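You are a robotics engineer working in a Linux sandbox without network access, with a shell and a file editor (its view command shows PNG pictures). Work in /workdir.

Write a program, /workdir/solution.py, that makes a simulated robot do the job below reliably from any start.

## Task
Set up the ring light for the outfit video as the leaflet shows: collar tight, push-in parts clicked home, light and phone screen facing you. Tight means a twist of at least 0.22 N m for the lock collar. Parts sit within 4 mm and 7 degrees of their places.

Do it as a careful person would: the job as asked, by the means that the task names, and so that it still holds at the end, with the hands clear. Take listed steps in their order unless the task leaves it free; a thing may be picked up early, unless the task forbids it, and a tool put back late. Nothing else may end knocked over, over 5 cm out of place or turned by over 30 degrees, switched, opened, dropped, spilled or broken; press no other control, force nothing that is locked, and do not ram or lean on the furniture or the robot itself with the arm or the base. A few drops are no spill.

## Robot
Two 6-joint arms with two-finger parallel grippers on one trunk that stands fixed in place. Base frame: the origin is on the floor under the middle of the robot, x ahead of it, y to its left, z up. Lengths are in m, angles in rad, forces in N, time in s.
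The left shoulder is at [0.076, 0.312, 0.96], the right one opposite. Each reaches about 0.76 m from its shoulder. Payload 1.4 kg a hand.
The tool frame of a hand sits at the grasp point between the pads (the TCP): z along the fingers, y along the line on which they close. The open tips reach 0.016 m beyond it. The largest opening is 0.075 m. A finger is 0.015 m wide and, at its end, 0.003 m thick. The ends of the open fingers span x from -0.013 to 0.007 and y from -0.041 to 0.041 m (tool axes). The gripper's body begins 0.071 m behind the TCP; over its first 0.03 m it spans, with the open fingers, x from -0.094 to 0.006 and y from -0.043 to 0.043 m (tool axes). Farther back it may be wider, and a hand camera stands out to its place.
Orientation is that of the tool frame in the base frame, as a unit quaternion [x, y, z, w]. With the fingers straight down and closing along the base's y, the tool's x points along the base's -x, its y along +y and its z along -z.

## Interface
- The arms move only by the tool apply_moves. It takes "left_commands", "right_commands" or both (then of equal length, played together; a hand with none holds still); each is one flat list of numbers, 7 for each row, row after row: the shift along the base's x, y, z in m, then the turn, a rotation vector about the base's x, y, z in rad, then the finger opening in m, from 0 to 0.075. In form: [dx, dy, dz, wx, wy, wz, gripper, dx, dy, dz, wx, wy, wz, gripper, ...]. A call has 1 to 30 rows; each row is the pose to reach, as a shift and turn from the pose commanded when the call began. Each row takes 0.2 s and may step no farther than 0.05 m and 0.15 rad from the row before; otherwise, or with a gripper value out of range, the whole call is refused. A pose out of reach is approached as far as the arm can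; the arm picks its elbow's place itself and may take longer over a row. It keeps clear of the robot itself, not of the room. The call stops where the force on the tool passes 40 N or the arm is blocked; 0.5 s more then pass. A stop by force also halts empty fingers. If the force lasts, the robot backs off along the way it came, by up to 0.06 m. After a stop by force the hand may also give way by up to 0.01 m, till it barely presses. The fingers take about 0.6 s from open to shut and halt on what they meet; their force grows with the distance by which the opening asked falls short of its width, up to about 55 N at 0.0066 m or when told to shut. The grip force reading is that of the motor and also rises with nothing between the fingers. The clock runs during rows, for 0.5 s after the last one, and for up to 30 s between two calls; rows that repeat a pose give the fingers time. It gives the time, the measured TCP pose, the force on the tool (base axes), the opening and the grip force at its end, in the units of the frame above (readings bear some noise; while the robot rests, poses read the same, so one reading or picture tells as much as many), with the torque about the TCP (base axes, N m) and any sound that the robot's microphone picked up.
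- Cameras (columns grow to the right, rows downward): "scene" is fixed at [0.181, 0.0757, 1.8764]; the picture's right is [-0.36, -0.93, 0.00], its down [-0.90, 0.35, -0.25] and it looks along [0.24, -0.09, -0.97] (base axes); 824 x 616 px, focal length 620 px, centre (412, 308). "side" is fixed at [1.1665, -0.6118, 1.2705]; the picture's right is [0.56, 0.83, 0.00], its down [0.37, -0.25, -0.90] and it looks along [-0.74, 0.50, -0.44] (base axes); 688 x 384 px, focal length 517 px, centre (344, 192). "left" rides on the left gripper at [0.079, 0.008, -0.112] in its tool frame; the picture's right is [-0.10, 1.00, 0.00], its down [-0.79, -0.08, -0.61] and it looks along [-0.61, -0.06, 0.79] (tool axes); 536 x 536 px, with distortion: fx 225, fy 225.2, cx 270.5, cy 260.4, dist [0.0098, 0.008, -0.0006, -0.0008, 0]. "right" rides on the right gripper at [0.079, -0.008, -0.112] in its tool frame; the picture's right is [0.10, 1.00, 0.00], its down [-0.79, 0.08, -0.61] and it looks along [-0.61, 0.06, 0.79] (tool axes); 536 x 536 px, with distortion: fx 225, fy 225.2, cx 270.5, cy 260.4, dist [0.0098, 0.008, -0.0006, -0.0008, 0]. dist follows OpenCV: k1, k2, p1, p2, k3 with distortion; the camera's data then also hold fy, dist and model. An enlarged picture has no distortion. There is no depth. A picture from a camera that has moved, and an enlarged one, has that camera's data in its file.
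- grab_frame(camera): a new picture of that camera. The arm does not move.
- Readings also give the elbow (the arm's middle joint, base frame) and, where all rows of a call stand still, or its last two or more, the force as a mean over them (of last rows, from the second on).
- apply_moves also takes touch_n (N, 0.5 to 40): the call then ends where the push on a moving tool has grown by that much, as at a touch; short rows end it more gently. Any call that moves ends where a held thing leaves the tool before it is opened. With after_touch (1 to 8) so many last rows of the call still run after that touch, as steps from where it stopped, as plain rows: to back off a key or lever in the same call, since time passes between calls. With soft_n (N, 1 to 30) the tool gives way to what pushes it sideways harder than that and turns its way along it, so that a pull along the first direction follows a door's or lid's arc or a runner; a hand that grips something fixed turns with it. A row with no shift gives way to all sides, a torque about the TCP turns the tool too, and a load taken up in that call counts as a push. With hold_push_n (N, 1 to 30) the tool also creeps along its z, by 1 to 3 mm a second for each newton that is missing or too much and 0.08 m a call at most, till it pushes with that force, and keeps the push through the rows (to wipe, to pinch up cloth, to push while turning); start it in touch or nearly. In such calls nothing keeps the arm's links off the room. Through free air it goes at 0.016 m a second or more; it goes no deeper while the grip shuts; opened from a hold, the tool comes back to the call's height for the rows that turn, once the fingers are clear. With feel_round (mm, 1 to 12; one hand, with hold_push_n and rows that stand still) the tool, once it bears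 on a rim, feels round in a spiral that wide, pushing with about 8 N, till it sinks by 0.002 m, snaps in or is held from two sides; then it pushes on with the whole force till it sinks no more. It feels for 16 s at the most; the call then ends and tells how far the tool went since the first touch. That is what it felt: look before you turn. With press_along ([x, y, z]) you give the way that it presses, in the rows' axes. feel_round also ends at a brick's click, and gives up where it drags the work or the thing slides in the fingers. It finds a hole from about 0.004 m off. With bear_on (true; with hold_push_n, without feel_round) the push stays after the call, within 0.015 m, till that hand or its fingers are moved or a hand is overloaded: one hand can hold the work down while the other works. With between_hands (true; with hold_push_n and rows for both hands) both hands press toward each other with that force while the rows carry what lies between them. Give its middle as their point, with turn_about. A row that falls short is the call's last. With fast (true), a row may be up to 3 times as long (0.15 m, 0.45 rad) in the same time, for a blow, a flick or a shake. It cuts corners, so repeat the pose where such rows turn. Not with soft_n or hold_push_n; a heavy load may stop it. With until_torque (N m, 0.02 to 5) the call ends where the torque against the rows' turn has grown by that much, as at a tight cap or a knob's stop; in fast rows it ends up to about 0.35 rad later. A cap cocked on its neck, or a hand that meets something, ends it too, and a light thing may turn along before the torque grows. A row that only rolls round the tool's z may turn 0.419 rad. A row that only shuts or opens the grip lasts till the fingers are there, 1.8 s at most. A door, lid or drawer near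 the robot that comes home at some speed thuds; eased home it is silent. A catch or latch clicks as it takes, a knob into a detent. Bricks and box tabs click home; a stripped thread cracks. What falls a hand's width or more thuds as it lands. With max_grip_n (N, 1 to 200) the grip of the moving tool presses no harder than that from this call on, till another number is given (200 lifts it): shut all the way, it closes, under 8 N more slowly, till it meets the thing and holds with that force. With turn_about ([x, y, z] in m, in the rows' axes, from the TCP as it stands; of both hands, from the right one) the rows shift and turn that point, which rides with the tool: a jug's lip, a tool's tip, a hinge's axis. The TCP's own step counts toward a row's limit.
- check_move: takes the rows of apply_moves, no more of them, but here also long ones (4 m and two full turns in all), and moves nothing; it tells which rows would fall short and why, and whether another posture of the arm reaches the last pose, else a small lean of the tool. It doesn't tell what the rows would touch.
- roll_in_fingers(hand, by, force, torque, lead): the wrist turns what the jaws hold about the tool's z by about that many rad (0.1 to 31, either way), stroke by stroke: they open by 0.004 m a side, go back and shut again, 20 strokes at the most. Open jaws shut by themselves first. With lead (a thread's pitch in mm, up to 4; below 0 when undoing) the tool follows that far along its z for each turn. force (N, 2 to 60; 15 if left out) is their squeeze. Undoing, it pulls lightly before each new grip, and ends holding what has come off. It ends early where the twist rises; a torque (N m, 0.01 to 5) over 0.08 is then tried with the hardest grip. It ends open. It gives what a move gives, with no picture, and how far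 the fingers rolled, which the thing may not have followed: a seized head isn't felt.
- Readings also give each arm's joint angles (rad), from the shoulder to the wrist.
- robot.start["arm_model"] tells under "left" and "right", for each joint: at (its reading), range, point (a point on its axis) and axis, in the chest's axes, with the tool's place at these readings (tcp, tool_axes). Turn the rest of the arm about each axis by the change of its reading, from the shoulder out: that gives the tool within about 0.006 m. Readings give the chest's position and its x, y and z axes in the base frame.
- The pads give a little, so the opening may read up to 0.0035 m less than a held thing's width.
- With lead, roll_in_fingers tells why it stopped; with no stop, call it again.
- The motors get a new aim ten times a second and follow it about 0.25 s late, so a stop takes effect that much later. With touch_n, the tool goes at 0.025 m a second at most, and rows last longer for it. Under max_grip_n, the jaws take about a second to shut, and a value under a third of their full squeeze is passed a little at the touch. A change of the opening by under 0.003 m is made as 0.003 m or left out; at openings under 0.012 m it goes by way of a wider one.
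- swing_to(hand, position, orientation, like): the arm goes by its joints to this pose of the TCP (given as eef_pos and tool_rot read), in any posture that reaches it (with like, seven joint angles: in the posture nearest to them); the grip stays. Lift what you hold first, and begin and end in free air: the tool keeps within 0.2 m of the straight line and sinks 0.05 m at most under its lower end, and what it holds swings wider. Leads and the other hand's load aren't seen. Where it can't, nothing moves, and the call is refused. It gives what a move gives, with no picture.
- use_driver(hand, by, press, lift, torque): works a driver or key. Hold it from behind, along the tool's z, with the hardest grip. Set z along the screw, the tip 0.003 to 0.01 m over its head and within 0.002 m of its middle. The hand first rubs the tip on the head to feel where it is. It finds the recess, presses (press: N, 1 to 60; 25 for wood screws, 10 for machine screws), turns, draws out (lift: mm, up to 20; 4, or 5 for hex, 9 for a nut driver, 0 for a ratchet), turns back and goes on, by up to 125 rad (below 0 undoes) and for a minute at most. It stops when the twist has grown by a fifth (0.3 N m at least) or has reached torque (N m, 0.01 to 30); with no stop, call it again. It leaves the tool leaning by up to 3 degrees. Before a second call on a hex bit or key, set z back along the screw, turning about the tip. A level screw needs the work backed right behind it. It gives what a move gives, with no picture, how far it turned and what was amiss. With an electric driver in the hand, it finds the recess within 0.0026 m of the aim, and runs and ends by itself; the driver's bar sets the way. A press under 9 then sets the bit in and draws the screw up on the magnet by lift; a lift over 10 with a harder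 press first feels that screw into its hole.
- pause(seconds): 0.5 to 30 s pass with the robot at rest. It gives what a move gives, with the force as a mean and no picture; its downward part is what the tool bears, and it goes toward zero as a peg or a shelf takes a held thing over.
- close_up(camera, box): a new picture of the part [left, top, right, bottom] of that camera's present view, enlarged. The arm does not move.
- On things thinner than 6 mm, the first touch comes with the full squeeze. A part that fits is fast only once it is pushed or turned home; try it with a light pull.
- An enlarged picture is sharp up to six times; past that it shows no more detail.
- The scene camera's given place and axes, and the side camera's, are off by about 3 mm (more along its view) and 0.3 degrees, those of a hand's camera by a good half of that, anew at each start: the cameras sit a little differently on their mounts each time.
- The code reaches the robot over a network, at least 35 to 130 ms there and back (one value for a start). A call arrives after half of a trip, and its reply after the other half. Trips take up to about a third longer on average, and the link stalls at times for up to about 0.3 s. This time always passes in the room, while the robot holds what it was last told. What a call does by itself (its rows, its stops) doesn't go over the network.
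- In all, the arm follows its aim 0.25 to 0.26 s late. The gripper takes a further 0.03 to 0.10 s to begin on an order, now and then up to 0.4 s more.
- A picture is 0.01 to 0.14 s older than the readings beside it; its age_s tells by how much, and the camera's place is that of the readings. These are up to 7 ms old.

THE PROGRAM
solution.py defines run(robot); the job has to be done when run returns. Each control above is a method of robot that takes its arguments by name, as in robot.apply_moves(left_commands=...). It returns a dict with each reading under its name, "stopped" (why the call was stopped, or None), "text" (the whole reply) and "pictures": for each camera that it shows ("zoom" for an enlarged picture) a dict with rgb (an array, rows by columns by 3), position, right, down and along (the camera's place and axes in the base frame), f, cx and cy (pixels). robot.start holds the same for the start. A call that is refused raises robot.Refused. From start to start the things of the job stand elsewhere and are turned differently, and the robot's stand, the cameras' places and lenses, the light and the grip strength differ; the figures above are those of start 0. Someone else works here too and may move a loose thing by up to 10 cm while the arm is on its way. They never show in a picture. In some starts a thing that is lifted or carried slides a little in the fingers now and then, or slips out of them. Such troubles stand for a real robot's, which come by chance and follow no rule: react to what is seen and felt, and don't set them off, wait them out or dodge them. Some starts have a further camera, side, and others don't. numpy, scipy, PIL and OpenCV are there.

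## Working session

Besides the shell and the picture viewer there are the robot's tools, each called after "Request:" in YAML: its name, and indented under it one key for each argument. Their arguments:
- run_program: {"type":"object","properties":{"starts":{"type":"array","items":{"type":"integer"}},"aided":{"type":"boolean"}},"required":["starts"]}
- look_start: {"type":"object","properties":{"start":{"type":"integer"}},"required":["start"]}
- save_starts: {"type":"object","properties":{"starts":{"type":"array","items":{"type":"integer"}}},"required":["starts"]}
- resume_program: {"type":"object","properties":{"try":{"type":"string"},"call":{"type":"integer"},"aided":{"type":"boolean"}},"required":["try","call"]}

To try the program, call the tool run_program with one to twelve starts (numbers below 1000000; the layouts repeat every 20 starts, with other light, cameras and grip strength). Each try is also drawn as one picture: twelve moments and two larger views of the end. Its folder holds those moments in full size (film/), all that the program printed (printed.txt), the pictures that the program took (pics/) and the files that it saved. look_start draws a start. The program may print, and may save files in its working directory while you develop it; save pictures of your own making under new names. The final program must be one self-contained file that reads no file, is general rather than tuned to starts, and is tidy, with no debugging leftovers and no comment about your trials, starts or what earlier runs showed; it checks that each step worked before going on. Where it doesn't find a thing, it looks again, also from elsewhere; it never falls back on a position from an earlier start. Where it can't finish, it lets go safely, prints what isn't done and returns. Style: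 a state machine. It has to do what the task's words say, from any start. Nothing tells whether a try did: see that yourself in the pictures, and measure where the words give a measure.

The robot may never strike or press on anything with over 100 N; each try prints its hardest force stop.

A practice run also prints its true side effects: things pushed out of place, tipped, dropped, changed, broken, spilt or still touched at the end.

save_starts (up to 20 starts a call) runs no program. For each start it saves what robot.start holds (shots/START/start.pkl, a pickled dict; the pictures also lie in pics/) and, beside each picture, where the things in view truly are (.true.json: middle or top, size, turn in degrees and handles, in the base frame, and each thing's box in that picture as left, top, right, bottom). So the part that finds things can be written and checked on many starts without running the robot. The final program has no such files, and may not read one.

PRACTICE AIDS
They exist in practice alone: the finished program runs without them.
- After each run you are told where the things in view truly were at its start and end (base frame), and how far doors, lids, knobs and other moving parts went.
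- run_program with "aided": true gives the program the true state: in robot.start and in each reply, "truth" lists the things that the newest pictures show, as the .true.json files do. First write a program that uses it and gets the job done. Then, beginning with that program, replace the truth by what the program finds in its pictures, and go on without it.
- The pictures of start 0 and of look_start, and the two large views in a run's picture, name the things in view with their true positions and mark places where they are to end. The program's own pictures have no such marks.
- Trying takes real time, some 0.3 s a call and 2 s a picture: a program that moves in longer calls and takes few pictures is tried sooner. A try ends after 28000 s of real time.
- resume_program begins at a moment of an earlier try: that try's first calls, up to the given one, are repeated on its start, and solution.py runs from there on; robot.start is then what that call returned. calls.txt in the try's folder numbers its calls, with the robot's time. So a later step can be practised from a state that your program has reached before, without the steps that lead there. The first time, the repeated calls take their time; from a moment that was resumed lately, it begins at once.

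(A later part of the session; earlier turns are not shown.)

Request:
run_program:
  starts: [120,121,122,123,124,125,126,127,128,129,130,135]

```text
start 120: the program ran to its end; ended at 1339 s after 787 calls; force stops 0; side effects: none; picture: runs/050_start120/film.png
truly, at the start (base frame, m): light stand base middle [0.545, 0.0, 0.793], turned -90.0 degrees; shutter remote middle [0.517, -0.205, 0.755], turned 151.0 degrees; crossbar middle [0.411, 0.218, 0.749], turned -97.0 degrees; phone middle [0.485, 0.345, 0.8], turned -90.0 degrees; battery pack middle [0.351, -0.205, 0.742], turned -176.0 degrees; battery pack middle [0.424, -0.313, 0.742], turned 6.0 degrees; dimmer knob middle [0.473, -0.453, 0.729], turned 111.0 degrees; lock collar middle [0.576, -0.414, 0.737], turned 168.0 degrees; ring light middle [0.605, 0.3, 0.82], turned -90.0 degrees; phone cradle middle [0.486, 0.215, 0.768], turned -90.0 degrees; microphone middle [0.654, -0.147, 0.74], turned -107.0 degrees; microphone windshield middle [0.587, -0.35, 0.747], turned -20.0 degrees; beige felt board middle [0.505, 0.0, 0.731], turned -90.0 degrees; floral shorts middle [0.459, 0.569, 0.754], its own corners (two of the hem, then the upper outer ends) [[0.449, 0.523, 0.721], [0.578, 0.532, 0.721], [0.578, 0.636, 0.725], [0.429, 0.662, 0.722]], the middle of its top edge [0.535, 0.589, 0.721], 18% lying open
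truly, at the end (base frame, m): light stand base middle [0.423, -0.133, 0.793], turned -91.0 degrees; shutter remote middle [0.385, -0.23, 0.771], turned -91.0 degrees; crossbar middle [0.468, -0.134, 0.817], turned -91.0 degrees; phone middle [0.47, 0.001, 0.905], turned -91.0 degrees; battery pack middle [0.388, -0.108, 0.759], turned -90.0 degrees; battery pack middle [0.389, -0.041, 0.759], turned 90.0 degrees; dimmer knob middle [0.387, -0.174, 0.755], turned -169.0 degrees; lock collar middle [0.468, -0.134, 0.824], turned -126.0 degrees; ring light middle [0.469, -0.134, 0.932], turned -91.0 degrees; phone cradle middle [0.47, 0.001, 0.855], turned -91.0 degrees; microphone middle [0.465, -0.269, 0.855], turned 115.0 degrees; microphone windshield middle [0.465, -0.269, 0.885], turned 173.0 degrees; floral shorts middle [0.459, 0.569, 0.754], its own corners (two of the hem, then the upper outer ends) [[0.449, 0.523, 0.721], [0.578, 0.532, 0.721], [0.578, 0.636, 0.725], [0.429, 0.662, 0.722]], the middle of its top edge [0.535, 0.589, 0.721], 18% lying open
Setback: the right arm cannot reach there.
The stand is set up.

start 121: the program ran to its end; ended at 1255 s after 755 calls; force stops 0; side effects: none; picture: runs/050_start121/film.png
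truly, at the start (base frame, m): light stand base middle [0.469, -0.177, 0.793], turned 172.0 degrees; shutter remote middle [0.732, -0.355, 0.727], turned 121.0 degrees; crossbar middle [0.317, 0.194, 0.737], turned 91.0 degrees; phone middle [0.479, 0.232, 0.8], turned -89.0 degrees; battery pack middle [0.351, -0.491, 0.742], turned -118.0 degrees; battery pack middle [0.361, -0.422, 0.742], turned -5.0 degrees; dimmer knob middle [0.515, -0.319, 0.738], turned -176.0 degrees; lock collar middle [0.554, -0.497, 0.737], turned -78.0 degrees; ring light middle [0.6, 0.189, 0.82], turned -89.0 degrees; phone cradle middle [0.481, 0.102, 0.768], turned -89.0 degrees; microphone middle [0.501, -0.54, 0.74], turned 142.0 degrees; microphone windshield middle [0.373, -0.34, 0.747], turned 131.0 degrees; beige felt board middle [0.503, -0.113, 0.731], turned -89.0 degrees
truly, at the end (base frame, m): light stand base middle [0.422, -0.13, 0.793], turned -88.0 degrees; shutter remote middle [0.389, -0.23, 0.771], turned -88.0 degrees; crossbar middle [0.466, -0.129, 0.817], turned -88.0 degrees; phone middle [0.462, 0.007, 0.905], turned -88.0 degrees; battery pack middle [0.383, -0.039, 0.759], turned 92.0 degrees; battery pack middle [0.385, -0.107, 0.759], turned 92.0 degrees; dimmer knob middle [0.388, -0.173, 0.755], turned 176.0 degrees; lock collar middle [0.467, -0.128, 0.824], turned -47.0 degrees; ring light middle [0.467, -0.128, 0.932], turned -86.0 degrees; phone cradle middle [0.463, 0.006, 0.855], turned -88.0 degrees; microphone middle [0.47, -0.264, 0.855], turned 144.0 degrees; microphone windshield middle [0.47, -0.264, 0.885], turned 115.0 degrees; floral shorts middle [0.459, 0.469, 0.754], its own corners (two of the hem, then the upper outer ends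) [[0.449, 0.423, 0.721], [0.578, 0.432, 0.721], [0.578, 0.536, 0.725], [0.429, 0.562, 0.722]], the middle of its top edge [0.535, 0.489, 0.721], 18% lying open
The stand is set up.

start 122: the program ran to its end; ended at 1308 s after 859 calls; force stops 1, the hardest at 40 N; side effects: none; picture: runs/050_start122/film.png
truly, at the start (base frame, m): light stand base middle [0.568, -0.028, 0.793], turned 84.0 degrees; shutter remote middle [0.518, -0.27, 0.755], turned 30.0 degrees; crossbar middle [0.363, 0.024, 0.745], turned 75.0 degrees; phone middle [0.515, 0.307, 0.8], turned -93.0 degrees; battery pack middle [0.416, -0.253, 0.742], turned -175.0 degrees; battery pack middle [0.402, -0.356, 0.742], turned 80.0 degrees; dimmer knob middle [0.326, -0.347, 0.734], turned -30.0 degrees; lock collar middle [0.509, -0.483, 0.736], turned 127.0 degrees; ring light middle [0.633, 0.256, 0.82], turned -93.0 degrees; phone cradle middle [0.509, 0.177, 0.768], turned -93.0 degrees; microphone middle [0.697, -0.26, 0.731], turned 29.0 degrees; microphone windshield middle [0.53, -0.343, 0.747], turned -74.0 degrees; beige felt board middle [0.517, -0.039, 0.731], turned -93.0 degrees
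truly, at the end (base frame, m): light stand base middle [0.435, -0.103, 0.793], turned -97.0 degrees; shutter remote middle [0.387, -0.197, 0.771], turned -97.0 degrees; crossbar middle [0.479, -0.108, 0.817], turned -97.0 degrees; phone middle [0.496, 0.026, 0.905], turned -97.0 degrees; battery pack middle [0.41, -0.008, 0.759], turned -97.0 degrees; battery pack middle [0.402, -0.075, 0.759], turned 84.0 degrees; dimmer knob middle [0.394, -0.14, 0.755], turned 163.0 degrees; lock collar middle [0.48, -0.108, 0.824], turned -163.0 degrees; ring light middle [0.48, -0.108, 0.932], turned -97.0 degrees; phone cradle middle [0.496, 0.026, 0.855], turned -97.0 degrees; microphone middle [0.462, -0.242, 0.855], turned 24.0 degrees; microphone windshield middle [0.462, -0.242, 0.885], turned 95.0 degrees; floral shorts middle [0.459, 0.519, 0.754], its own corners (two of the hem, then the upper outer ends) [[0.449, 0.473, 0.721], [0.578, 0.482, 0.721], [0.578, 0.586, 0.725], [0.429, 0.612, 0.722]], the middle of its top edge [0.535, 0.539, 0.721], 18% lying open
Setback: the battery is not where it was.
Setback: the microphone is not in the fingers.
The stand is set up.

start 123: the program ran to its end; ended at 1180 s after 750 calls; force stops 0; side effects: none; picture: runs/050_start123/film.png
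truly, at the start (base frame, m): light stand base middle [0.462, -0.145, 0.793], turned 170.0 degrees; shutter remote middle [0.53, -0.46, 0.755], turned -169.0 degrees; crossbar middle [0.372, 0.122, 0.749], turned 111.0 degrees; phone middle [0.471, 0.259, 0.8], turned -89.0 degrees; battery pack middle [0.331, -0.356, 0.74], turned -2.0 degrees; battery pack middle [0.472, -0.361, 0.742], turned 51.0 degrees; dimmer knob middle [0.644, -0.452, 0.738], turned -16.0 degrees; lock collar middle [0.361, -0.458, 0.737], turned -106.0 degrees; ring light middle [0.592, 0.217, 0.82], turned -89.0 degrees; phone cradle middle [0.474, 0.129, 0.768], turned -89.0 degrees; microphone middle [0.416, -0.522, 0.74], turned 154.0 degrees; microphone windshield middle [0.637, -0.308, 0.747], turned 170.0 degrees; floral shorts middle [0.459, 0.469, 0.754], its own corners (two of the hem, then the upper outer ends) [[0.449, 0.423, 0.721], [0.578, 0.432, 0.721], [0.578, 0.536, 0.725], [0.429, 0.562, 0.722]], the middle of its top edge [0.535, 0.489, 0.721], 18% lying open; beige felt board middle [0.498, -0.085, 0.731], turned -89.0 degrees
truly, at the end (base frame, m): light stand base middle [0.422, -0.103, 0.793], turned -87.0 degrees; shutter remote middle [0.39, -0.203, 0.771], turned -87.0 degrees; crossbar middle [0.466, -0.101, 0.817], turned -87.0 degrees; phone middle [0.46, 0.035, 0.905], turned -88.0 degrees; battery pack middle [0.385, -0.081, 0.759], turned 93.0 degrees; battery pack middle [0.381, -0.013, 0.759], turned 93.0 degrees; dimmer knob middle [0.388, -0.146, 0.755], turned 2.0 degrees; lock collar middle [0.467, -0.1, 0.824], turned -36.0 degrees; ring light middle [0.467, -0.1, 0.932], turned -88.0 degrees; phone cradle middle [0.461, 0.034, 0.855],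 turned -88.0 degrees; microphone middle [0.472, -0.236, 0.855], turned 137.0 degrees; microphone windshield middle [0.472, -0.236, 0.885], turned 177.0 degrees; floral shorts middle [0.459, 0.469, 0.754], its own corners (two of the hem, then the upper outer ends) [[0.449, 0.423, 0.721], [0.578, 0.432, 0.721], [0.578, 0.536, 0.725], [0.429, 0.562, 0.722]], the middle of its top edge [0.535, 0.489, 0.721], 18% lying open
The stand is set up.

start 124: the program ran to its end; ended at 1139 s after 652 calls; force stops 0; side effects: none; picture: runs/050_start124/film.png
truly, at the start (base frame, m): light stand base middle [0.495, 0.0, 0.793], turned -90.0 degrees; shutter remote middle [0.327, -0.32, 0.755], turned -30.0 degrees; crossbar middle [0.338, 0.124, 0.748], turned 107.0 degrees; phone middle [0.435, 0.345, 0.8], turned -90.0 degrees; battery pack middle [0.414, -0.451, 0.74], turned 54.0 degrees; battery pack middle [0.497, -0.357, 0.742], turned 101.0 degrees; dimmer knob middle [0.265, -0.186, 0.729], turned -138.0 degrees; lock collar middle [0.331, -0.39, 0.737], turned -89.0 degrees; ring light middle [0.555, 0.3, 0.82], turned -90.0 degrees; phone cradle middle [0.436, 0.215, 0.768], turned -90.0 degrees; microphone middle [0.611, -0.158, 0.74], turned 170.0 degrees; microphone windshield middle [0.595, -0.288, 0.747], turned 113.0 degrees; beige felt board middle [0.455, 0.0, 0.731], turned -90.0 degrees; floral shorts middle [0.409, 0.569, 0.754], its own corners (two of the hem, then the upper outer ends) [[0.399, 0.523, 0.721], [0.528, 0.532, 0.721], [0.527, 0.636, 0.725], [0.379, 0.662, 0.722]], the middle of its top edge [0.485, 0.589, 0.721], 18% lying open
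truly, at the end (base frame, m): light stand base middle [0.412, -0.062, 0.793], turned -90.0 degrees; shutter remote middle [0.377, -0.16, 0.771], turned -90.0 degrees; crossbar middle [0.457, -0.062, 0.817], turned -91.0 degrees; phone middle [0.458, 0.073, 0.905], turned -90.0 degrees; battery pack middle [0.376, -0.038, 0.759], turned 90.0 degrees; battery pack middle [0.375, 0.03, 0.759], turned 90.0 degrees; dimmer knob middle [0.376, -0.104, 0.755], turned -33.0 degrees; lock collar middle [0.457, -0.061, 0.824], turned -30.0 degrees; ring light middle [0.457, -0.061, 0.932], turned -91.0 degrees; phone cradle middle [0.459, 0.073, 0.855], turned -90.0 degrees; microphone middle [0.455, -0.197, 0.855], turned -81.0 degrees; microphone windshield middle [0.455, -0.197, 0.885], turned -156.0 degrees; floral shorts middle [0.409, 0.569, 0.754], its own corners (two of the hem, then the upper outer ends) [[0.399, 0.523, 0.721], [0.528, 0.532, 0.721], [0.527, 0.636, 0.725], [0.379, 0.662, 0.722]], the middle of its top edge [0.485, 0.589, 0.721], 18% lying open
The stand is set up.

start 125: the program ran to its end; ended at 1208 s after 740 calls; force stops 0; side effects: none; picture: runs/050_start125/film.png
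truly, at the start (base frame, m): light stand base middle [0.585, -0.148, 0.793], turned -90.0 degrees; shutter remote middle [0.581, -0.307, 0.755], turned 82.0 degrees; crossbar middle [0.382, 0.054, 0.742], turned -91.0 degrees; phone middle [0.525, 0.197, 0.8], turned -90.0 degrees; battery pack middle [0.455, -0.293, 0.742], turned -123.0 degrees; battery pack middle [0.565, -0.528, 0.742], turned -172.0 degrees; dimmer knob middle [0.467, -0.505, 0.738], turned -50.0 degrees; lock collar middle [0.564, -0.391, 0.737], turned 167.0 degrees; ring light middle [0.645, 0.152, 0.82], turned -90.0 degrees; phone cradle middle [0.525, 0.067, 0.768], turned -90.0 degrees; microphone middle [0.516, -0.31, 0.74], turned -165.0 degrees; microphone windshield middle [0.635, -0.513, 0.747], turned 108.0 degrees; floral shorts middle [0.509, 0.419, 0.754], its own corners (two of the hem, then the upper outer ends) [[0.499, 0.373, 0.721], [0.628, 0.382, 0.721], [0.627, 0.486, 0.725], [0.479, 0.512, 0.722]], the middle of its top edge [0.585, 0.439, 0.721], 18% lying open
truly, at the end (base frame, m): light stand base middle [0.474, -0.158, 0.793], turned -91.0 degrees; shutter remote middle [0.436, -0.256, 0.771], turned -91.0 degrees; crossbar middle [0.519, -0.159, 0.817], turned -91.0 degrees; phone middle [0.521, -0.024, 0.905], turned -91.0 degrees; battery pack middle [0.44, -0.065, 0.759], turned -91.0 degrees; battery pack middle [0.439, -0.133, 0.759], turned -91.0 degrees; dimmer knob middle [0.438, -0.199, 0.755], turned -55.0 degrees; lock collar middle [0.519, -0.159, 0.824], turned 153.0 degrees; ring light middle [0.52, -0.159, 0.932], turned -89.0 degrees; phone cradle middle [0.522, -0.024, 0.855], turned -91.0 degrees; microphone middle [0.516, -0.294,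 0.855], turned -81.0 degrees; microphone windshield middle [0.516, -0.294, 0.885], turned 116.0 degrees
The stand is set up.

start 126: the program ran to its end; ended at 1170 s after 718 calls; force stops 1, the hardest at 40 N; side effects: none; picture: runs/050_start126/film.png
truly, at the start (base frame, m): light stand base middle [0.545, -0.15, 0.793], turned -90.0 degrees; shutter remote middle [0.494, -0.429, 0.755], turned -27.0 degrees; crossbar middle [0.396, 0.147, 0.75], turned 98.0 degrees; phone middle [0.485, 0.195, 0.8], turned -90.0 degrees; battery pack middle [0.426, -0.543, 0.742], turned -65.0 degrees; battery pack middle [0.569, -0.336, 0.742], turned -51.0 degrees; dimmer knob middle [0.373, -0.29, 0.738], turned -55.0 degrees; lock collar middle [0.441, -0.372, 0.737], turned -115.0 degrees; ring light middle [0.605, 0.15, 0.82], turned -90.0 degrees; phone cradle middle [0.486, 0.065, 0.768], turned -90.0 degrees; microphone middle [0.654, -0.502, 0.74], turned -95.0 degrees; microphone windshield middle [0.569, -0.426, 0.747], turned -3.0 degrees; beige felt board middle [0.505, -0.15, 0.731], turned -90.0 degrees; floral shorts middle [0.459, 0.419, 0.754], its own corners (two of the hem, then the upper outer ends) [[0.449, 0.373, 0.721], [0.578, 0.382, 0.721], [0.578, 0.486, 0.725], [0.429, 0.512, 0.722]], the middle of its top edge [0.535, 0.439, 0.721], 18% lying open
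truly, at the end (base frame, m): light stand base middle [0.438, -0.163, 0.793], turned -91.0 degrees; shutter remote middle [0.399, -0.26, 0.771], turned -92.0 degrees; crossbar middle [0.482, -0.164, 0.817], turned -91.0 degrees; phone middle [0.485, -0.029, 0.905], turned -91.0 degrees; battery pack middle [0.403, -0.139, 0.758], turned 88.0 degrees; battery pack middle [0.404, -0.071, 0.759], turned 88.0 degrees; dimmer knob middle [0.401, -0.205, 0.755], turned -80.0 degrees; lock collar middle [0.483, -0.165, 0.824], turned -113.0 degrees; ring light middle [0.483, -0.165, 0.932], turned -90.0 degrees; phone cradle middle [0.486, -0.03, 0.855], turned -91.0 degrees; microphone middle [0.479, -0.299, 0.855], turned -151.0 degrees; microphone windshield middle [0.479, -0.299, 0.885], turned 162.0 degrees; floral shorts middle [0.459, 0.419, 0.754], its own corners (two of the hem, then the upper outer ends) [[0.449, 0.373, 0.721], [0.578, 0.382, 0.721], [0.578, 0.486, 0.725], [0.429, 0.512, 0.722]], the middle of its top edge [0.535, 0.439, 0.721], 18% lying open
Setback: the right arm cannot reach there.
Setback: the microphone is not where it was.
Setback: the right arm was stopped: out of reach.
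The stand is set up.

start 127: the program ran to its end; ended at 1611 s after 1038 calls; force stops 1, the hardest at 40 N; side effects: none; picture: runs/050_start127/film.png
truly, at the start (base frame, m): light stand base middle [0.514, 0.008, 0.793], turned 25.0 degrees; shutter remote middle [0.742, -0.155, 0.747], turned -178.0 degrees; crossbar middle [0.38, 0.299, 0.744], turned -79.0 degrees; phone middle [0.525, 0.349, 0.8], turned -90.0 degrees; battery pack middle [0.471, -0.198, 0.742], turned -168.0 degrees; battery pack middle [0.472, -0.399, 0.742], turned 60.0 degrees; dimmer knob middle [0.388, -0.17, 0.738], turned -94.0 degrees; lock collar middle [0.598, -0.309, 0.737], turned 177.0 degrees; ring light middle [0.645, 0.305, 0.82], turned -90.0 degrees; phone cradle middle [0.526, 0.219, 0.768], turned -90.0 degrees; microphone middle [0.505, -0.452, 0.735], turned 12.0 degrees; microphone windshield middle [0.659, -0.264, 0.747], turned -97.0 degrees; beige felt board middle [0.546, 0.005, 0.731], turned -90.0 degrees; floral shorts middle [0.509, 0.569, 0.754], its own corners (two of the hem, then the upper outer ends) [[0.499, 0.523, 0.721], [0.628, 0.532, 0.721], [0.628, 0.636, 0.725], [0.479, 0.662, 0.722]], the middle of its top edge [0.585, 0.589, 0.721], 18% lying open
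truly, at the end (base frame, m): light stand base middle [0.49, -0.009, 0.793], turned -93.0 degrees; shutter remote middle [0.449, -0.106, 0.771], turned -92.0 degrees; crossbar middle [0.535, -0.011, 0.817], turned -97.0 degrees; phone middle [0.552, 0.123, 0.905], turned -98.0 degrees; battery pack middle [0.458, 0.084, 0.758], turned -92.0 degrees; battery pack middle [0.455, 0.016, 0.758], turned 88.0 degrees; dimmer knob middle [0.452, -0.05, 0.755], turned -104.0 degrees; lock collar middle [0.535, -0.012, 0.824], turned -161.0 degrees; ring light middle [0.535, -0.012, 0.932], turned -93.0 degrees; phone cradle middle [0.552, 0.122, 0.855], turned -97.0 degrees; microphone middle [0.519, -0.145, 0.855], turned -134.0 degrees; microphone windshield middle [0.519, -0.145, 0.885], turned 107.0 degrees
Setback: the right arm cannot reach there.
Setback: the right arm was stopped: stopped in row 5 (right hand): the held thing left the tool; the commanded pose is now the measured one.
Setback: the crossbar is not where it was.
The stand is set up.

start 128: the program ran to its end; ended at 1131 s after 696 calls; force stops 0; side effects: none; picture: runs/050_start128/film.png
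truly, at the start (base frame, m): light stand base middle [0.54, 0.004, 0.793], turned -91.0 degrees; shutter remote middle [0.653, -0.258, 0.755], turned 67.0 degrees; crossbar middle [0.371, 0.308, 0.75], turned -92.0 degrees; phone middle [0.488, 0.35, 0.8], turned -91.0 degrees; battery pack middle [0.518, -0.183, 0.742], turned 42.0 degrees; battery pack middle [0.447, -0.488, 0.733], turned -25.0 degrees; dimmer knob middle [0.312, -0.152, 0.729], turned 129.0 degrees; lock collar middle [0.383, -0.363, 0.737], turned 33.0 degrees; ring light middle [0.608, 0.303, 0.82], turned -91.0 degrees; phone cradle middle [0.486, 0.22, 0.768], turned -91.0 degrees; microphone middle [0.642, -0.214, 0.74], turned 0.0 degrees; microphone windshield middle [0.595, -0.374, 0.747], turned -137.0 degrees; beige felt board middle [0.5, 0.005, 0.731], turned -91.0 degrees; floral shorts middle [0.459, 0.569, 0.754], its own corners (two of the hem, then the upper outer ends) [[0.449, 0.523, 0.721], [0.578, 0.532, 0.721], [0.578, 0.636, 0.725], [0.429, 0.662, 0.722]], the middle of its top edge [0.535, 0.589, 0.721], 18% lying open
truly, at the end (base frame, m): light stand base middle [0.425, -0.102, 0.793], turned -90.0 degrees; shutter remote middle [0.389, -0.2, 0.771], turned -90.0 degrees; crossbar middle [0.47, -0.102, 0.817], turned -91.0 degrees; phone middle [0.471, 0.034, 0.905], turned -90.0 degrees; battery pack middle [0.389, -0.01, 0.759], turned 90.0 degrees; battery pack middle [0.389, -0.078, 0.759], turned 90.0 degrees; dimmer knob middle [0.389, -0.144, 0.755], turned 156.0 degrees; lock collar middle [0.47, -0.102, 0.824], turned 86.0 degrees; ring light middle [0.471, -0.102, 0.932], turned -90.0 degrees; phone cradle middle [0.471, 0.033, 0.855], turned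 -90.0 degrees; microphone middle [0.468, -0.237, 0.855], turned -179.0 degrees; microphone windshield middle [0.468, -0.237, 0.885], turned -126.0 degrees; floral shorts middle [0.459, 0.569, 0.754], its own corners (two of the hem, then the upper outer ends) [[0.449, 0.523, 0.721], [0.578, 0.532, 0.721], [0.578, 0.636, 0.725], [0.429, 0.662, 0.722]], the middle of its top edge [0.535, 0.589, 0.721], 18% lying open
The stand is set up.

start 129: the program ran to its end; ended at 1247 s after 812 calls; force stops 0; side effects: none; picture: runs/050_start129/film.png
truly, at the start (base frame, m): light stand base middle [0.55, 0.063, 0.792], turned 1.0 degrees; shutter remote middle [0.342, -0.333, 0.755], turned -171.0 degrees; crossbar middle [0.365, 0.265, 0.75], turned -90.0 degrees; phone middle [0.467, 0.34, 0.8], turned -90.0 degrees; battery pack middle [0.465, -0.191, 0.742], turned 19.0 degrees; battery pack middle [0.354, -0.396, 0.742], turned 166.0 degrees; dimmer knob middle [0.478, -0.332, 0.738], turned 91.0 degrees; lock collar middle [0.579, -0.144, 0.737], turned 128.0 degrees; ring light middle [0.587, 0.296, 0.82], turned -90.0 degrees; phone cradle middle [0.468, 0.21, 0.768], turned -90.0 degrees; microphone middle [0.561, -0.382, 0.74], turned 177.0 degrees; microphone windshield middle [0.615, -0.492, 0.738], turned 157.0 degrees; beige felt board middle [0.489, -0.005, 0.731], turned -90.0 degrees; floral shorts middle [0.459, 0.569, 0.754], its own corners (two of the hem, then the upper outer ends) [[0.449, 0.523, 0.721], [0.578, 0.532, 0.721], [0.578, 0.636, 0.725], [0.429, 0.662, 0.722]], the middle of its top edge [0.535, 0.589, 0.721], 18% lying open
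truly, at the end (base frame, m): light stand base middle [0.411, -0.099, 0.793], turned -91.0 degrees; shutter remote middle [0.373, -0.197, 0.771], turned -91.0 degrees; crossbar middle [0.456, -0.1, 0.817], turned -91.0 degrees; phone middle [0.459, 0.035, 0.905], turned -91.0 degrees; battery pack middle [0.377, -0.007, 0.759], turned 89.0 degrees; battery pack middle [0.376, -0.075, 0.758], turned 89.0 degrees; dimmer knob middle [0.375, -0.141, 0.755], turned 36.0 degrees; lock collar middle [0.456, -0.1, 0.824], turned 54.0 degrees; ring light middle [0.457, -0.1, 0.932], turned -91.0 degrees; phone cradle middle [0.46, 0.035, 0.855], turned -91.0 degrees; microphone middle [0.453, -0.235, 0.855], turned -112.0 degrees; microphone windshield middle [0.453, -0.235, 0.885], turned -146.0 degrees; floral shorts middle [0.459, 0.569, 0.754], its own corners (two of the hem, then the upper outer ends) [[0.449, 0.523, 0.721], [0.578, 0.532, 0.721], [0.578, 0.636, 0.725], [0.429, 0.662, 0.722]], the middle of its top edge [0.535, 0.589, 0.721], 18% lying open
Setback: the second battery is not in the fingers.
The stand is set up.

start 130: the program ran to its end; ended at 491 s after 383 calls; force stops 0; side effects: none; picture: runs/050_start130/film.png
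truly, at the start (base frame, m): light stand base middle [0.545, -0.05, 0.793], turned -90.0 degrees; shutter remote middle [0.57, -0.394, 0.755], turned 36.0 degrees; crossbar middle [0.414, 0.003, 0.746], turned 96.0 degrees; phone middle [0.485, 0.295, 0.8], turned -90.0 degrees; battery pack middle [0.321, -0.305, 0.738], turned 3.0 degrees; battery pack middle [0.654, -0.255, 0.742], turned 10.0 degrees; dimmer knob middle [0.386, -0.203, 0.738], turned 149.0 degrees; lock collar middle [0.46, -0.378, 0.737], turned 178.0 degrees; ring light middle [0.605, 0.25, 0.82], turned -90.0 degrees; phone cradle middle [0.486, 0.165, 0.768], turned -90.0 degrees; microphone middle [0.508, -0.473, 0.74], turned 151.0 degrees; microphone windshield middle [0.389, -0.258, 0.747], turned -69.0 degrees; beige felt board middle [0.505, -0.05, 0.731], turned -90.0 degrees
truly, at the end (base frame, m): light stand base middle [0.545, -0.05, 0.793], turned -90.0 degrees; shutter remote middle [0.509, -0.148, 0.771], turned -90.0 degrees; crossbar middle [0.414, 0.0, 0.746], turned 94.0 degrees; phone middle [0.485, 0.295, 0.8], turned -90.0 degrees; battery pack middle [0.509, 0.042, 0.759], turned 89.0 degrees; battery pack middle [0.509, -0.026, 0.759], turned 90.0 degrees; dimmer knob middle [0.509, -0.092, 0.755], turned 118.0 degrees; lock collar middle [0.46, -0.378, 0.737], turned 178.0 degrees; ring light middle [0.605, 0.25, 0.82], turned -90.0 degrees; phone cradle middle [0.486, 0.165, 0.768], turned -90.0 degrees; microphone middle [0.508, -0.473, 0.74], turned 151.0 degrees; microphone windshield middle [0.389, -0.258, 0.747], turned -69.0 degrees; floral shorts middle [0.459, 0.519, 0.754], its own corners (two of the hem, then the upper outer ends) [[0.449, 0.473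, 0.721], [0.578, 0.482, 0.721], [0.577, 0.586, 0.725], [0.429, 0.612, 0.722]], the middle of its top edge [0.535, 0.539, 0.721], 18% lying open
Setback: the left arm was stopped: stopped in row 4 (left hand): the held thing left the tool; the commanded pose is now the measured one.
Setback: no grip reaches the crossbar.
Setback: no grip reaches the crossbar.
Setback: no grip reaches the crossbar.
Setback: no grip reaches the crossbar.
Setback: no grip reaches the crossbar.
Setback: no grip reaches the crossbar.
Setback: no grip reaches the crossbar.
Setback: no grip reaches the crossbar.
Setback: no grip reaches the crossbar.
Stopped, as no grip reaches the crossbar. Not done: crossbar, collar, cradle, microphone, windshield, ring light, phone

start 135: the program ran to its end; ended at 1105 s after 658 calls; force stops 0; side effects: none; picture: runs/050_start135/film.png
truly, at the start (base frame, m): light stand base middle [0.496, -0.064, 0.793], turned -89.0 degrees; shutter remote middle [0.606, -0.432, 0.755], turned 43.0 degrees; crossbar middle [0.337, 0.028, 0.747], turned 82.0 degrees; phone middle [0.428, 0.28, 0.8], turned -89.0 degrees; battery pack middle [0.612, -0.272, 0.742], turned 149.0 degrees; battery pack middle [0.427, -0.492, 0.742], turned -91.0 degrees; dimmer knob middle [0.448, -0.319, 0.738], turned 74.0 degrees; lock collar middle [0.277, -0.252, 0.732], turned 154.0 degrees; ring light middle [0.549, 0.237, 0.82], turned -89.0 degrees; phone cradle middle [0.431, 0.15, 0.768], turned -89.0 degrees; microphone middle [0.34, -0.363, 0.74], turned -2.0 degrees; microphone windshield middle [0.404, -0.382, 0.747], turned 68.0 degrees; beige felt board middle [0.456, -0.065, 0.731], turned -89.0 degrees
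truly, at the end (base frame, m): light stand base middle [0.455, -0.107, 0.793], turned -89.0 degrees; shutter remote middle [0.42, -0.205, 0.771], turned -90.0 degrees; crossbar middle [0.5, -0.106, 0.817], turned -89.0 degrees; phone middle [0.498, 0.029, 0.905], turned -88.0 degrees; battery pack middle [0.419, -0.015, 0.759], turned -90.0 degrees; battery pack middle [0.419, -0.083, 0.758], turned 91.0 degrees; dimmer knob middle [0.42, -0.149, 0.755], turned 123.0 degrees; lock collar middle [0.5, -0.106, 0.824], turned 69.0 degrees; ring light middle [0.501, -0.106, 0.932], turned -89.0 degrees; phone cradle middle [0.499, 0.029, 0.855], turned -88.0 degrees; microphone middle [0.501, -0.241, 0.855], turned -167.0 degrees; microphone windshield middle [0.501, -0.241, 0.885], turned 151.0 degrees; floral shorts middle [0.409, 0.519, 0.754], its own corners (two of the hem, then the upper outer ends) [[0.399, 0.473, 0.721], [0.528, 0.482, 0.721], [0.528, 0.586, 0.725], [0.379, 0.612, 0.722]], the middle of its top edge [0.485, 0.539, 0.721], 18% lying open
The stand is set up.
```

```bash
cd /workdir; ls runs/050_start130 runs/050_start130/film; tail -75 runs/050_start130/calls.txt | cut -c1-100 | tr '\n' ';'; ls runs/050_start130/pics | wc -l; cat dev/x10.py; cat dev/aid.py | head -70
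```

```text
runs/050_start130:
calls.txt
film
film.png
pics
printed.txt
solution.py

runs/050_start130/film:
00_0s.png
01_27s.png
02_57s.png
03_73s.png
04_102s.png
05_130s.png
06_165s.png
07_214s.png
08_275s.png
09_325s.png
10_407s.png
11_491s.png
309 449.2 s close_up;310 449.5 s close_up;311 449.8 s close_up;312 450.1 s close_up;313 450.3 s close_up;314 450.4 s close_up;315 450.7 s close_up;316 453.3 s apply_moves;317 454.5 s apply_moves;318 454.5 s close_up;319 454.9 s close_up;320 455.1 s close_up;321 455.4 s close_up;322 455.8 s close_up;323 456.2 s close_up;324 456.4 s close_up;325 456.5 s close_up;326 456.7 s close_up;327 459.3 s apply_moves;328 460.5 s apply_moves;329 460.5 s close_up;330 460.9 s close_up;331 461.1 s close_up;332 461.5 s close_up;333 461.9 s close_up;334 462.3 s close_up;335 462.5 s close_up;336 462.7 s close_up;337 463.0 s close_up;338 465.8 s apply_moves;339 466.9 s apply_moves;340 467.0 s close_up;341 467.3 s close_up;342 467.4 s close_up;343 467.8 s close_up;344 468.1 s close_up;345 468.4 s close_up;346 468.6 s close_up;347 468.8 s close_up;348 469.1 s close_up;349 471.8 s apply_moves;350 473.0 s apply_moves;351 473.0 s close_up;352 473.5 s close_up;353 473.6 s close_up;354 474.0 s close_up;355 474.3 s close_up;356 474.7 s close_up;357 474.9 s close_up;358 475.1 s close_up;359 475.3 s close_up;360 477.9 s apply_moves;361 479.1 s apply_moves;362 479.1 s close_up;363 479.5 s close_up;364 479.7 s close_up;365 480.0 s close_up;366 480.3 s close_up;367 480.7 s close_up;368 480.9 s close_up;369 481.1 s close_up;370 481.4 s close_up;371 484.1 s apply_moves;372 485.3 s apply_moves;373 485.3 s close_up;374 485.7 s close_up;375 485.9 s close_up;376 486.2 s close_up;377 486.5 s close_up;378 486.8 s close_up;379 487.0 s close_up;380 487.1 s close_up;381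 487.4 s close_up;382 489.9 s apply_moves;383 491.0 s apply_moves;374
T0=[0]
def STATE_HOOK(A,state):
    w=A.world
    if state.__name__ not in('choose','tick_off'): snap((A,state.__name__),'r%04d_%s'%(w.robot.n,state.__name__))
    return 'STATE %s %s t %s wall %.0f'%(state.__name__,A.part.name if A.part else '',w.robot.moved.get('clock'),time.time()-T0[0])
def run(robot):
    T0[0]=time.time();Assembly(Rec(robot)).run();log('END wall %.0f'%(time.time()-T0[0]))
from sol import *
import pickle,time,sys,os,traceback,io
np.set_printoptions(precision=2,suppress=True,linewidth=190)
TRUE={'base':'light stand base','battery':'battery pack','remote':'shutter remote','knob':'dimmer knob','collar':'lock collar','microphone':'microphone','windshield':'microphone windshield','cradle':'phone cradle','ring':'ring light','phone':'phone','crossbar':'crossbar','board':'beige felt board','light':'ring light'}
LIVE=[None]
def log(*a):
    s=' '.join(str(x) for x in a)
    if LIVE[0] is None: print(s)
    else:
        with open('log.txt','a') as f: f.write(f'#{LIVE[0].n} {s}\n')
class Rec:
    def __init__(s,robot,n=0):
        s.robot=robot;s.start=robot.start;s.Refused=getattr(robot,'Refused',Exception);s.n=n;s.last=robot.start;s.truth=robot.start.get('truth',[]);s.moved=robot.start;LIVE[0]=s
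    def __getattr__(s,name):
        if name.startswith('__') or name=='robot': raise AttributeError(name)
        f=getattr(s.robot,name)
        def call(**kw):
            r=f(**kw);s.n+=1;s.last=r
            if r.get('truth'): s.truth=r['truth']
            if name=='close_up' and ('heard' in r['text'] or r.get('heard')): log('SAYS in picture',r.get('heard'),r['text'][-200:])
            if name!='close_up' and name!='grab_frame':
                s.moved=r
                with open('raw.txt','a') as g: g.write(f'#{s.n} {name} '+' | '.join(l for l in r['text'].split('\n') if not l.startswith(('truth','chest')))+'\n')
                extra=[l for l in r['text'].split('\n') if l and not l.startswith(('left','right','clock','chest','truth','stops so far'))]
                if extra: log('SAYS',extra)
            return r
        return call
def _names():
    N={}
    for k,v in globals().items():
        if isinstance(v,(type,Kind,Hulls)) and getattr(v,'__module__',None)==World.__module__: N[id(v)]=k
        if isinstance(v,Kind): N[id(v.shape)]=k+'.shape'
    return N
def snap(obj,fn):
    N=_names()
    class P(pickle.Pickler):
        def persistent_id(s,o):
            if isinstance(o,Rec): return 'ROBOT'
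            if isinstance(o,np.ndarray) and o.dtype=='u1' and o.ndim==3: return 'np.zeros(%s,"u1")'%(o.shape,)
            return N.get(id(o))
    os.makedirs('snap',exist_ok=True)
    with open('snap/'+fn+'.pkl','wb') as f: P(f).dump(obj)
def unsnap(fn,robot=None):
    class U(pickle.Unpickler):
        def persistent_load(s,k): return robot if k=='ROBOT' else eval(k,globals())
    return U(open(fn,'rb')).load()
def overlay(view,*fits,size=None):
    im=np.ascontiguousarray((255*(view.rgb/255.)**.7).astype('u1'))
    for f in fits:
        if isinstance(f,Outline): uv,sure=f.pixels,None
        elif f is None: continue
        else: uv,sure=view.project(apply(f.T,f.outline.points))[0],f.sure
        for i,u in enumerate(uv[::2]):
            c=(255,255,0) if sure is None else (0,255,0) if sure[2*i]>.4 else (255,0,255)
            cv2.circle(im,tuple(((u-.5)*16).astype(int)),13,c,-1,cv2.LINE_AA,4)
    return im
def true_of(w,thing):
    c=[o for o in getattr(w.robot,'truth',[]) if o['name']==TRUE.get(thing.name.split()[-1])]
    return min(c,key=lambda o:norm(np.array(o['centre'])-thing.middle())) if c else None
_sight=World.sight;_fit=World.fit
def _f(self,view,thing):
    self.lastfit=_fit(self,view,thing);return self.lastfit
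def _s(self,view,thing,*a,**k):
    n=getattr(self.robot,'n',0);tag=f'{n:04d}_{thing.name.replace(" ","_")}'
    if LIVE[0]: snap((self,thing,view.camera,view.f,view.centre),'s'+tag)
    T0=thing.pose();C0=view.camera.pose();t=time.process_time();r=_sight(self,view,thing,*a,**k);f=self.__dict__.pop('lastfit')
    o=true_of(self,thing);d=untwist(f.T@inv(T0),f.about) if f else np.zeros(6)
    log(' ',view.camera.name,thing.name,('ok ' if r else 'BAD')+(' q%.2f s%.0f n%d'%(f.quality,f.surprise,f.outline.count) if f else ''),'moved',(d[:3]*1e3).round(1),'%.1fdeg'%np.degrees(norm(d[3:])),
          *(('err',((thing.middle()-o['centre'])*1e3).round(1)) if o else ()),'cpu%.1f'%(time.process_time()-t))
    if LIVE[0]:
```

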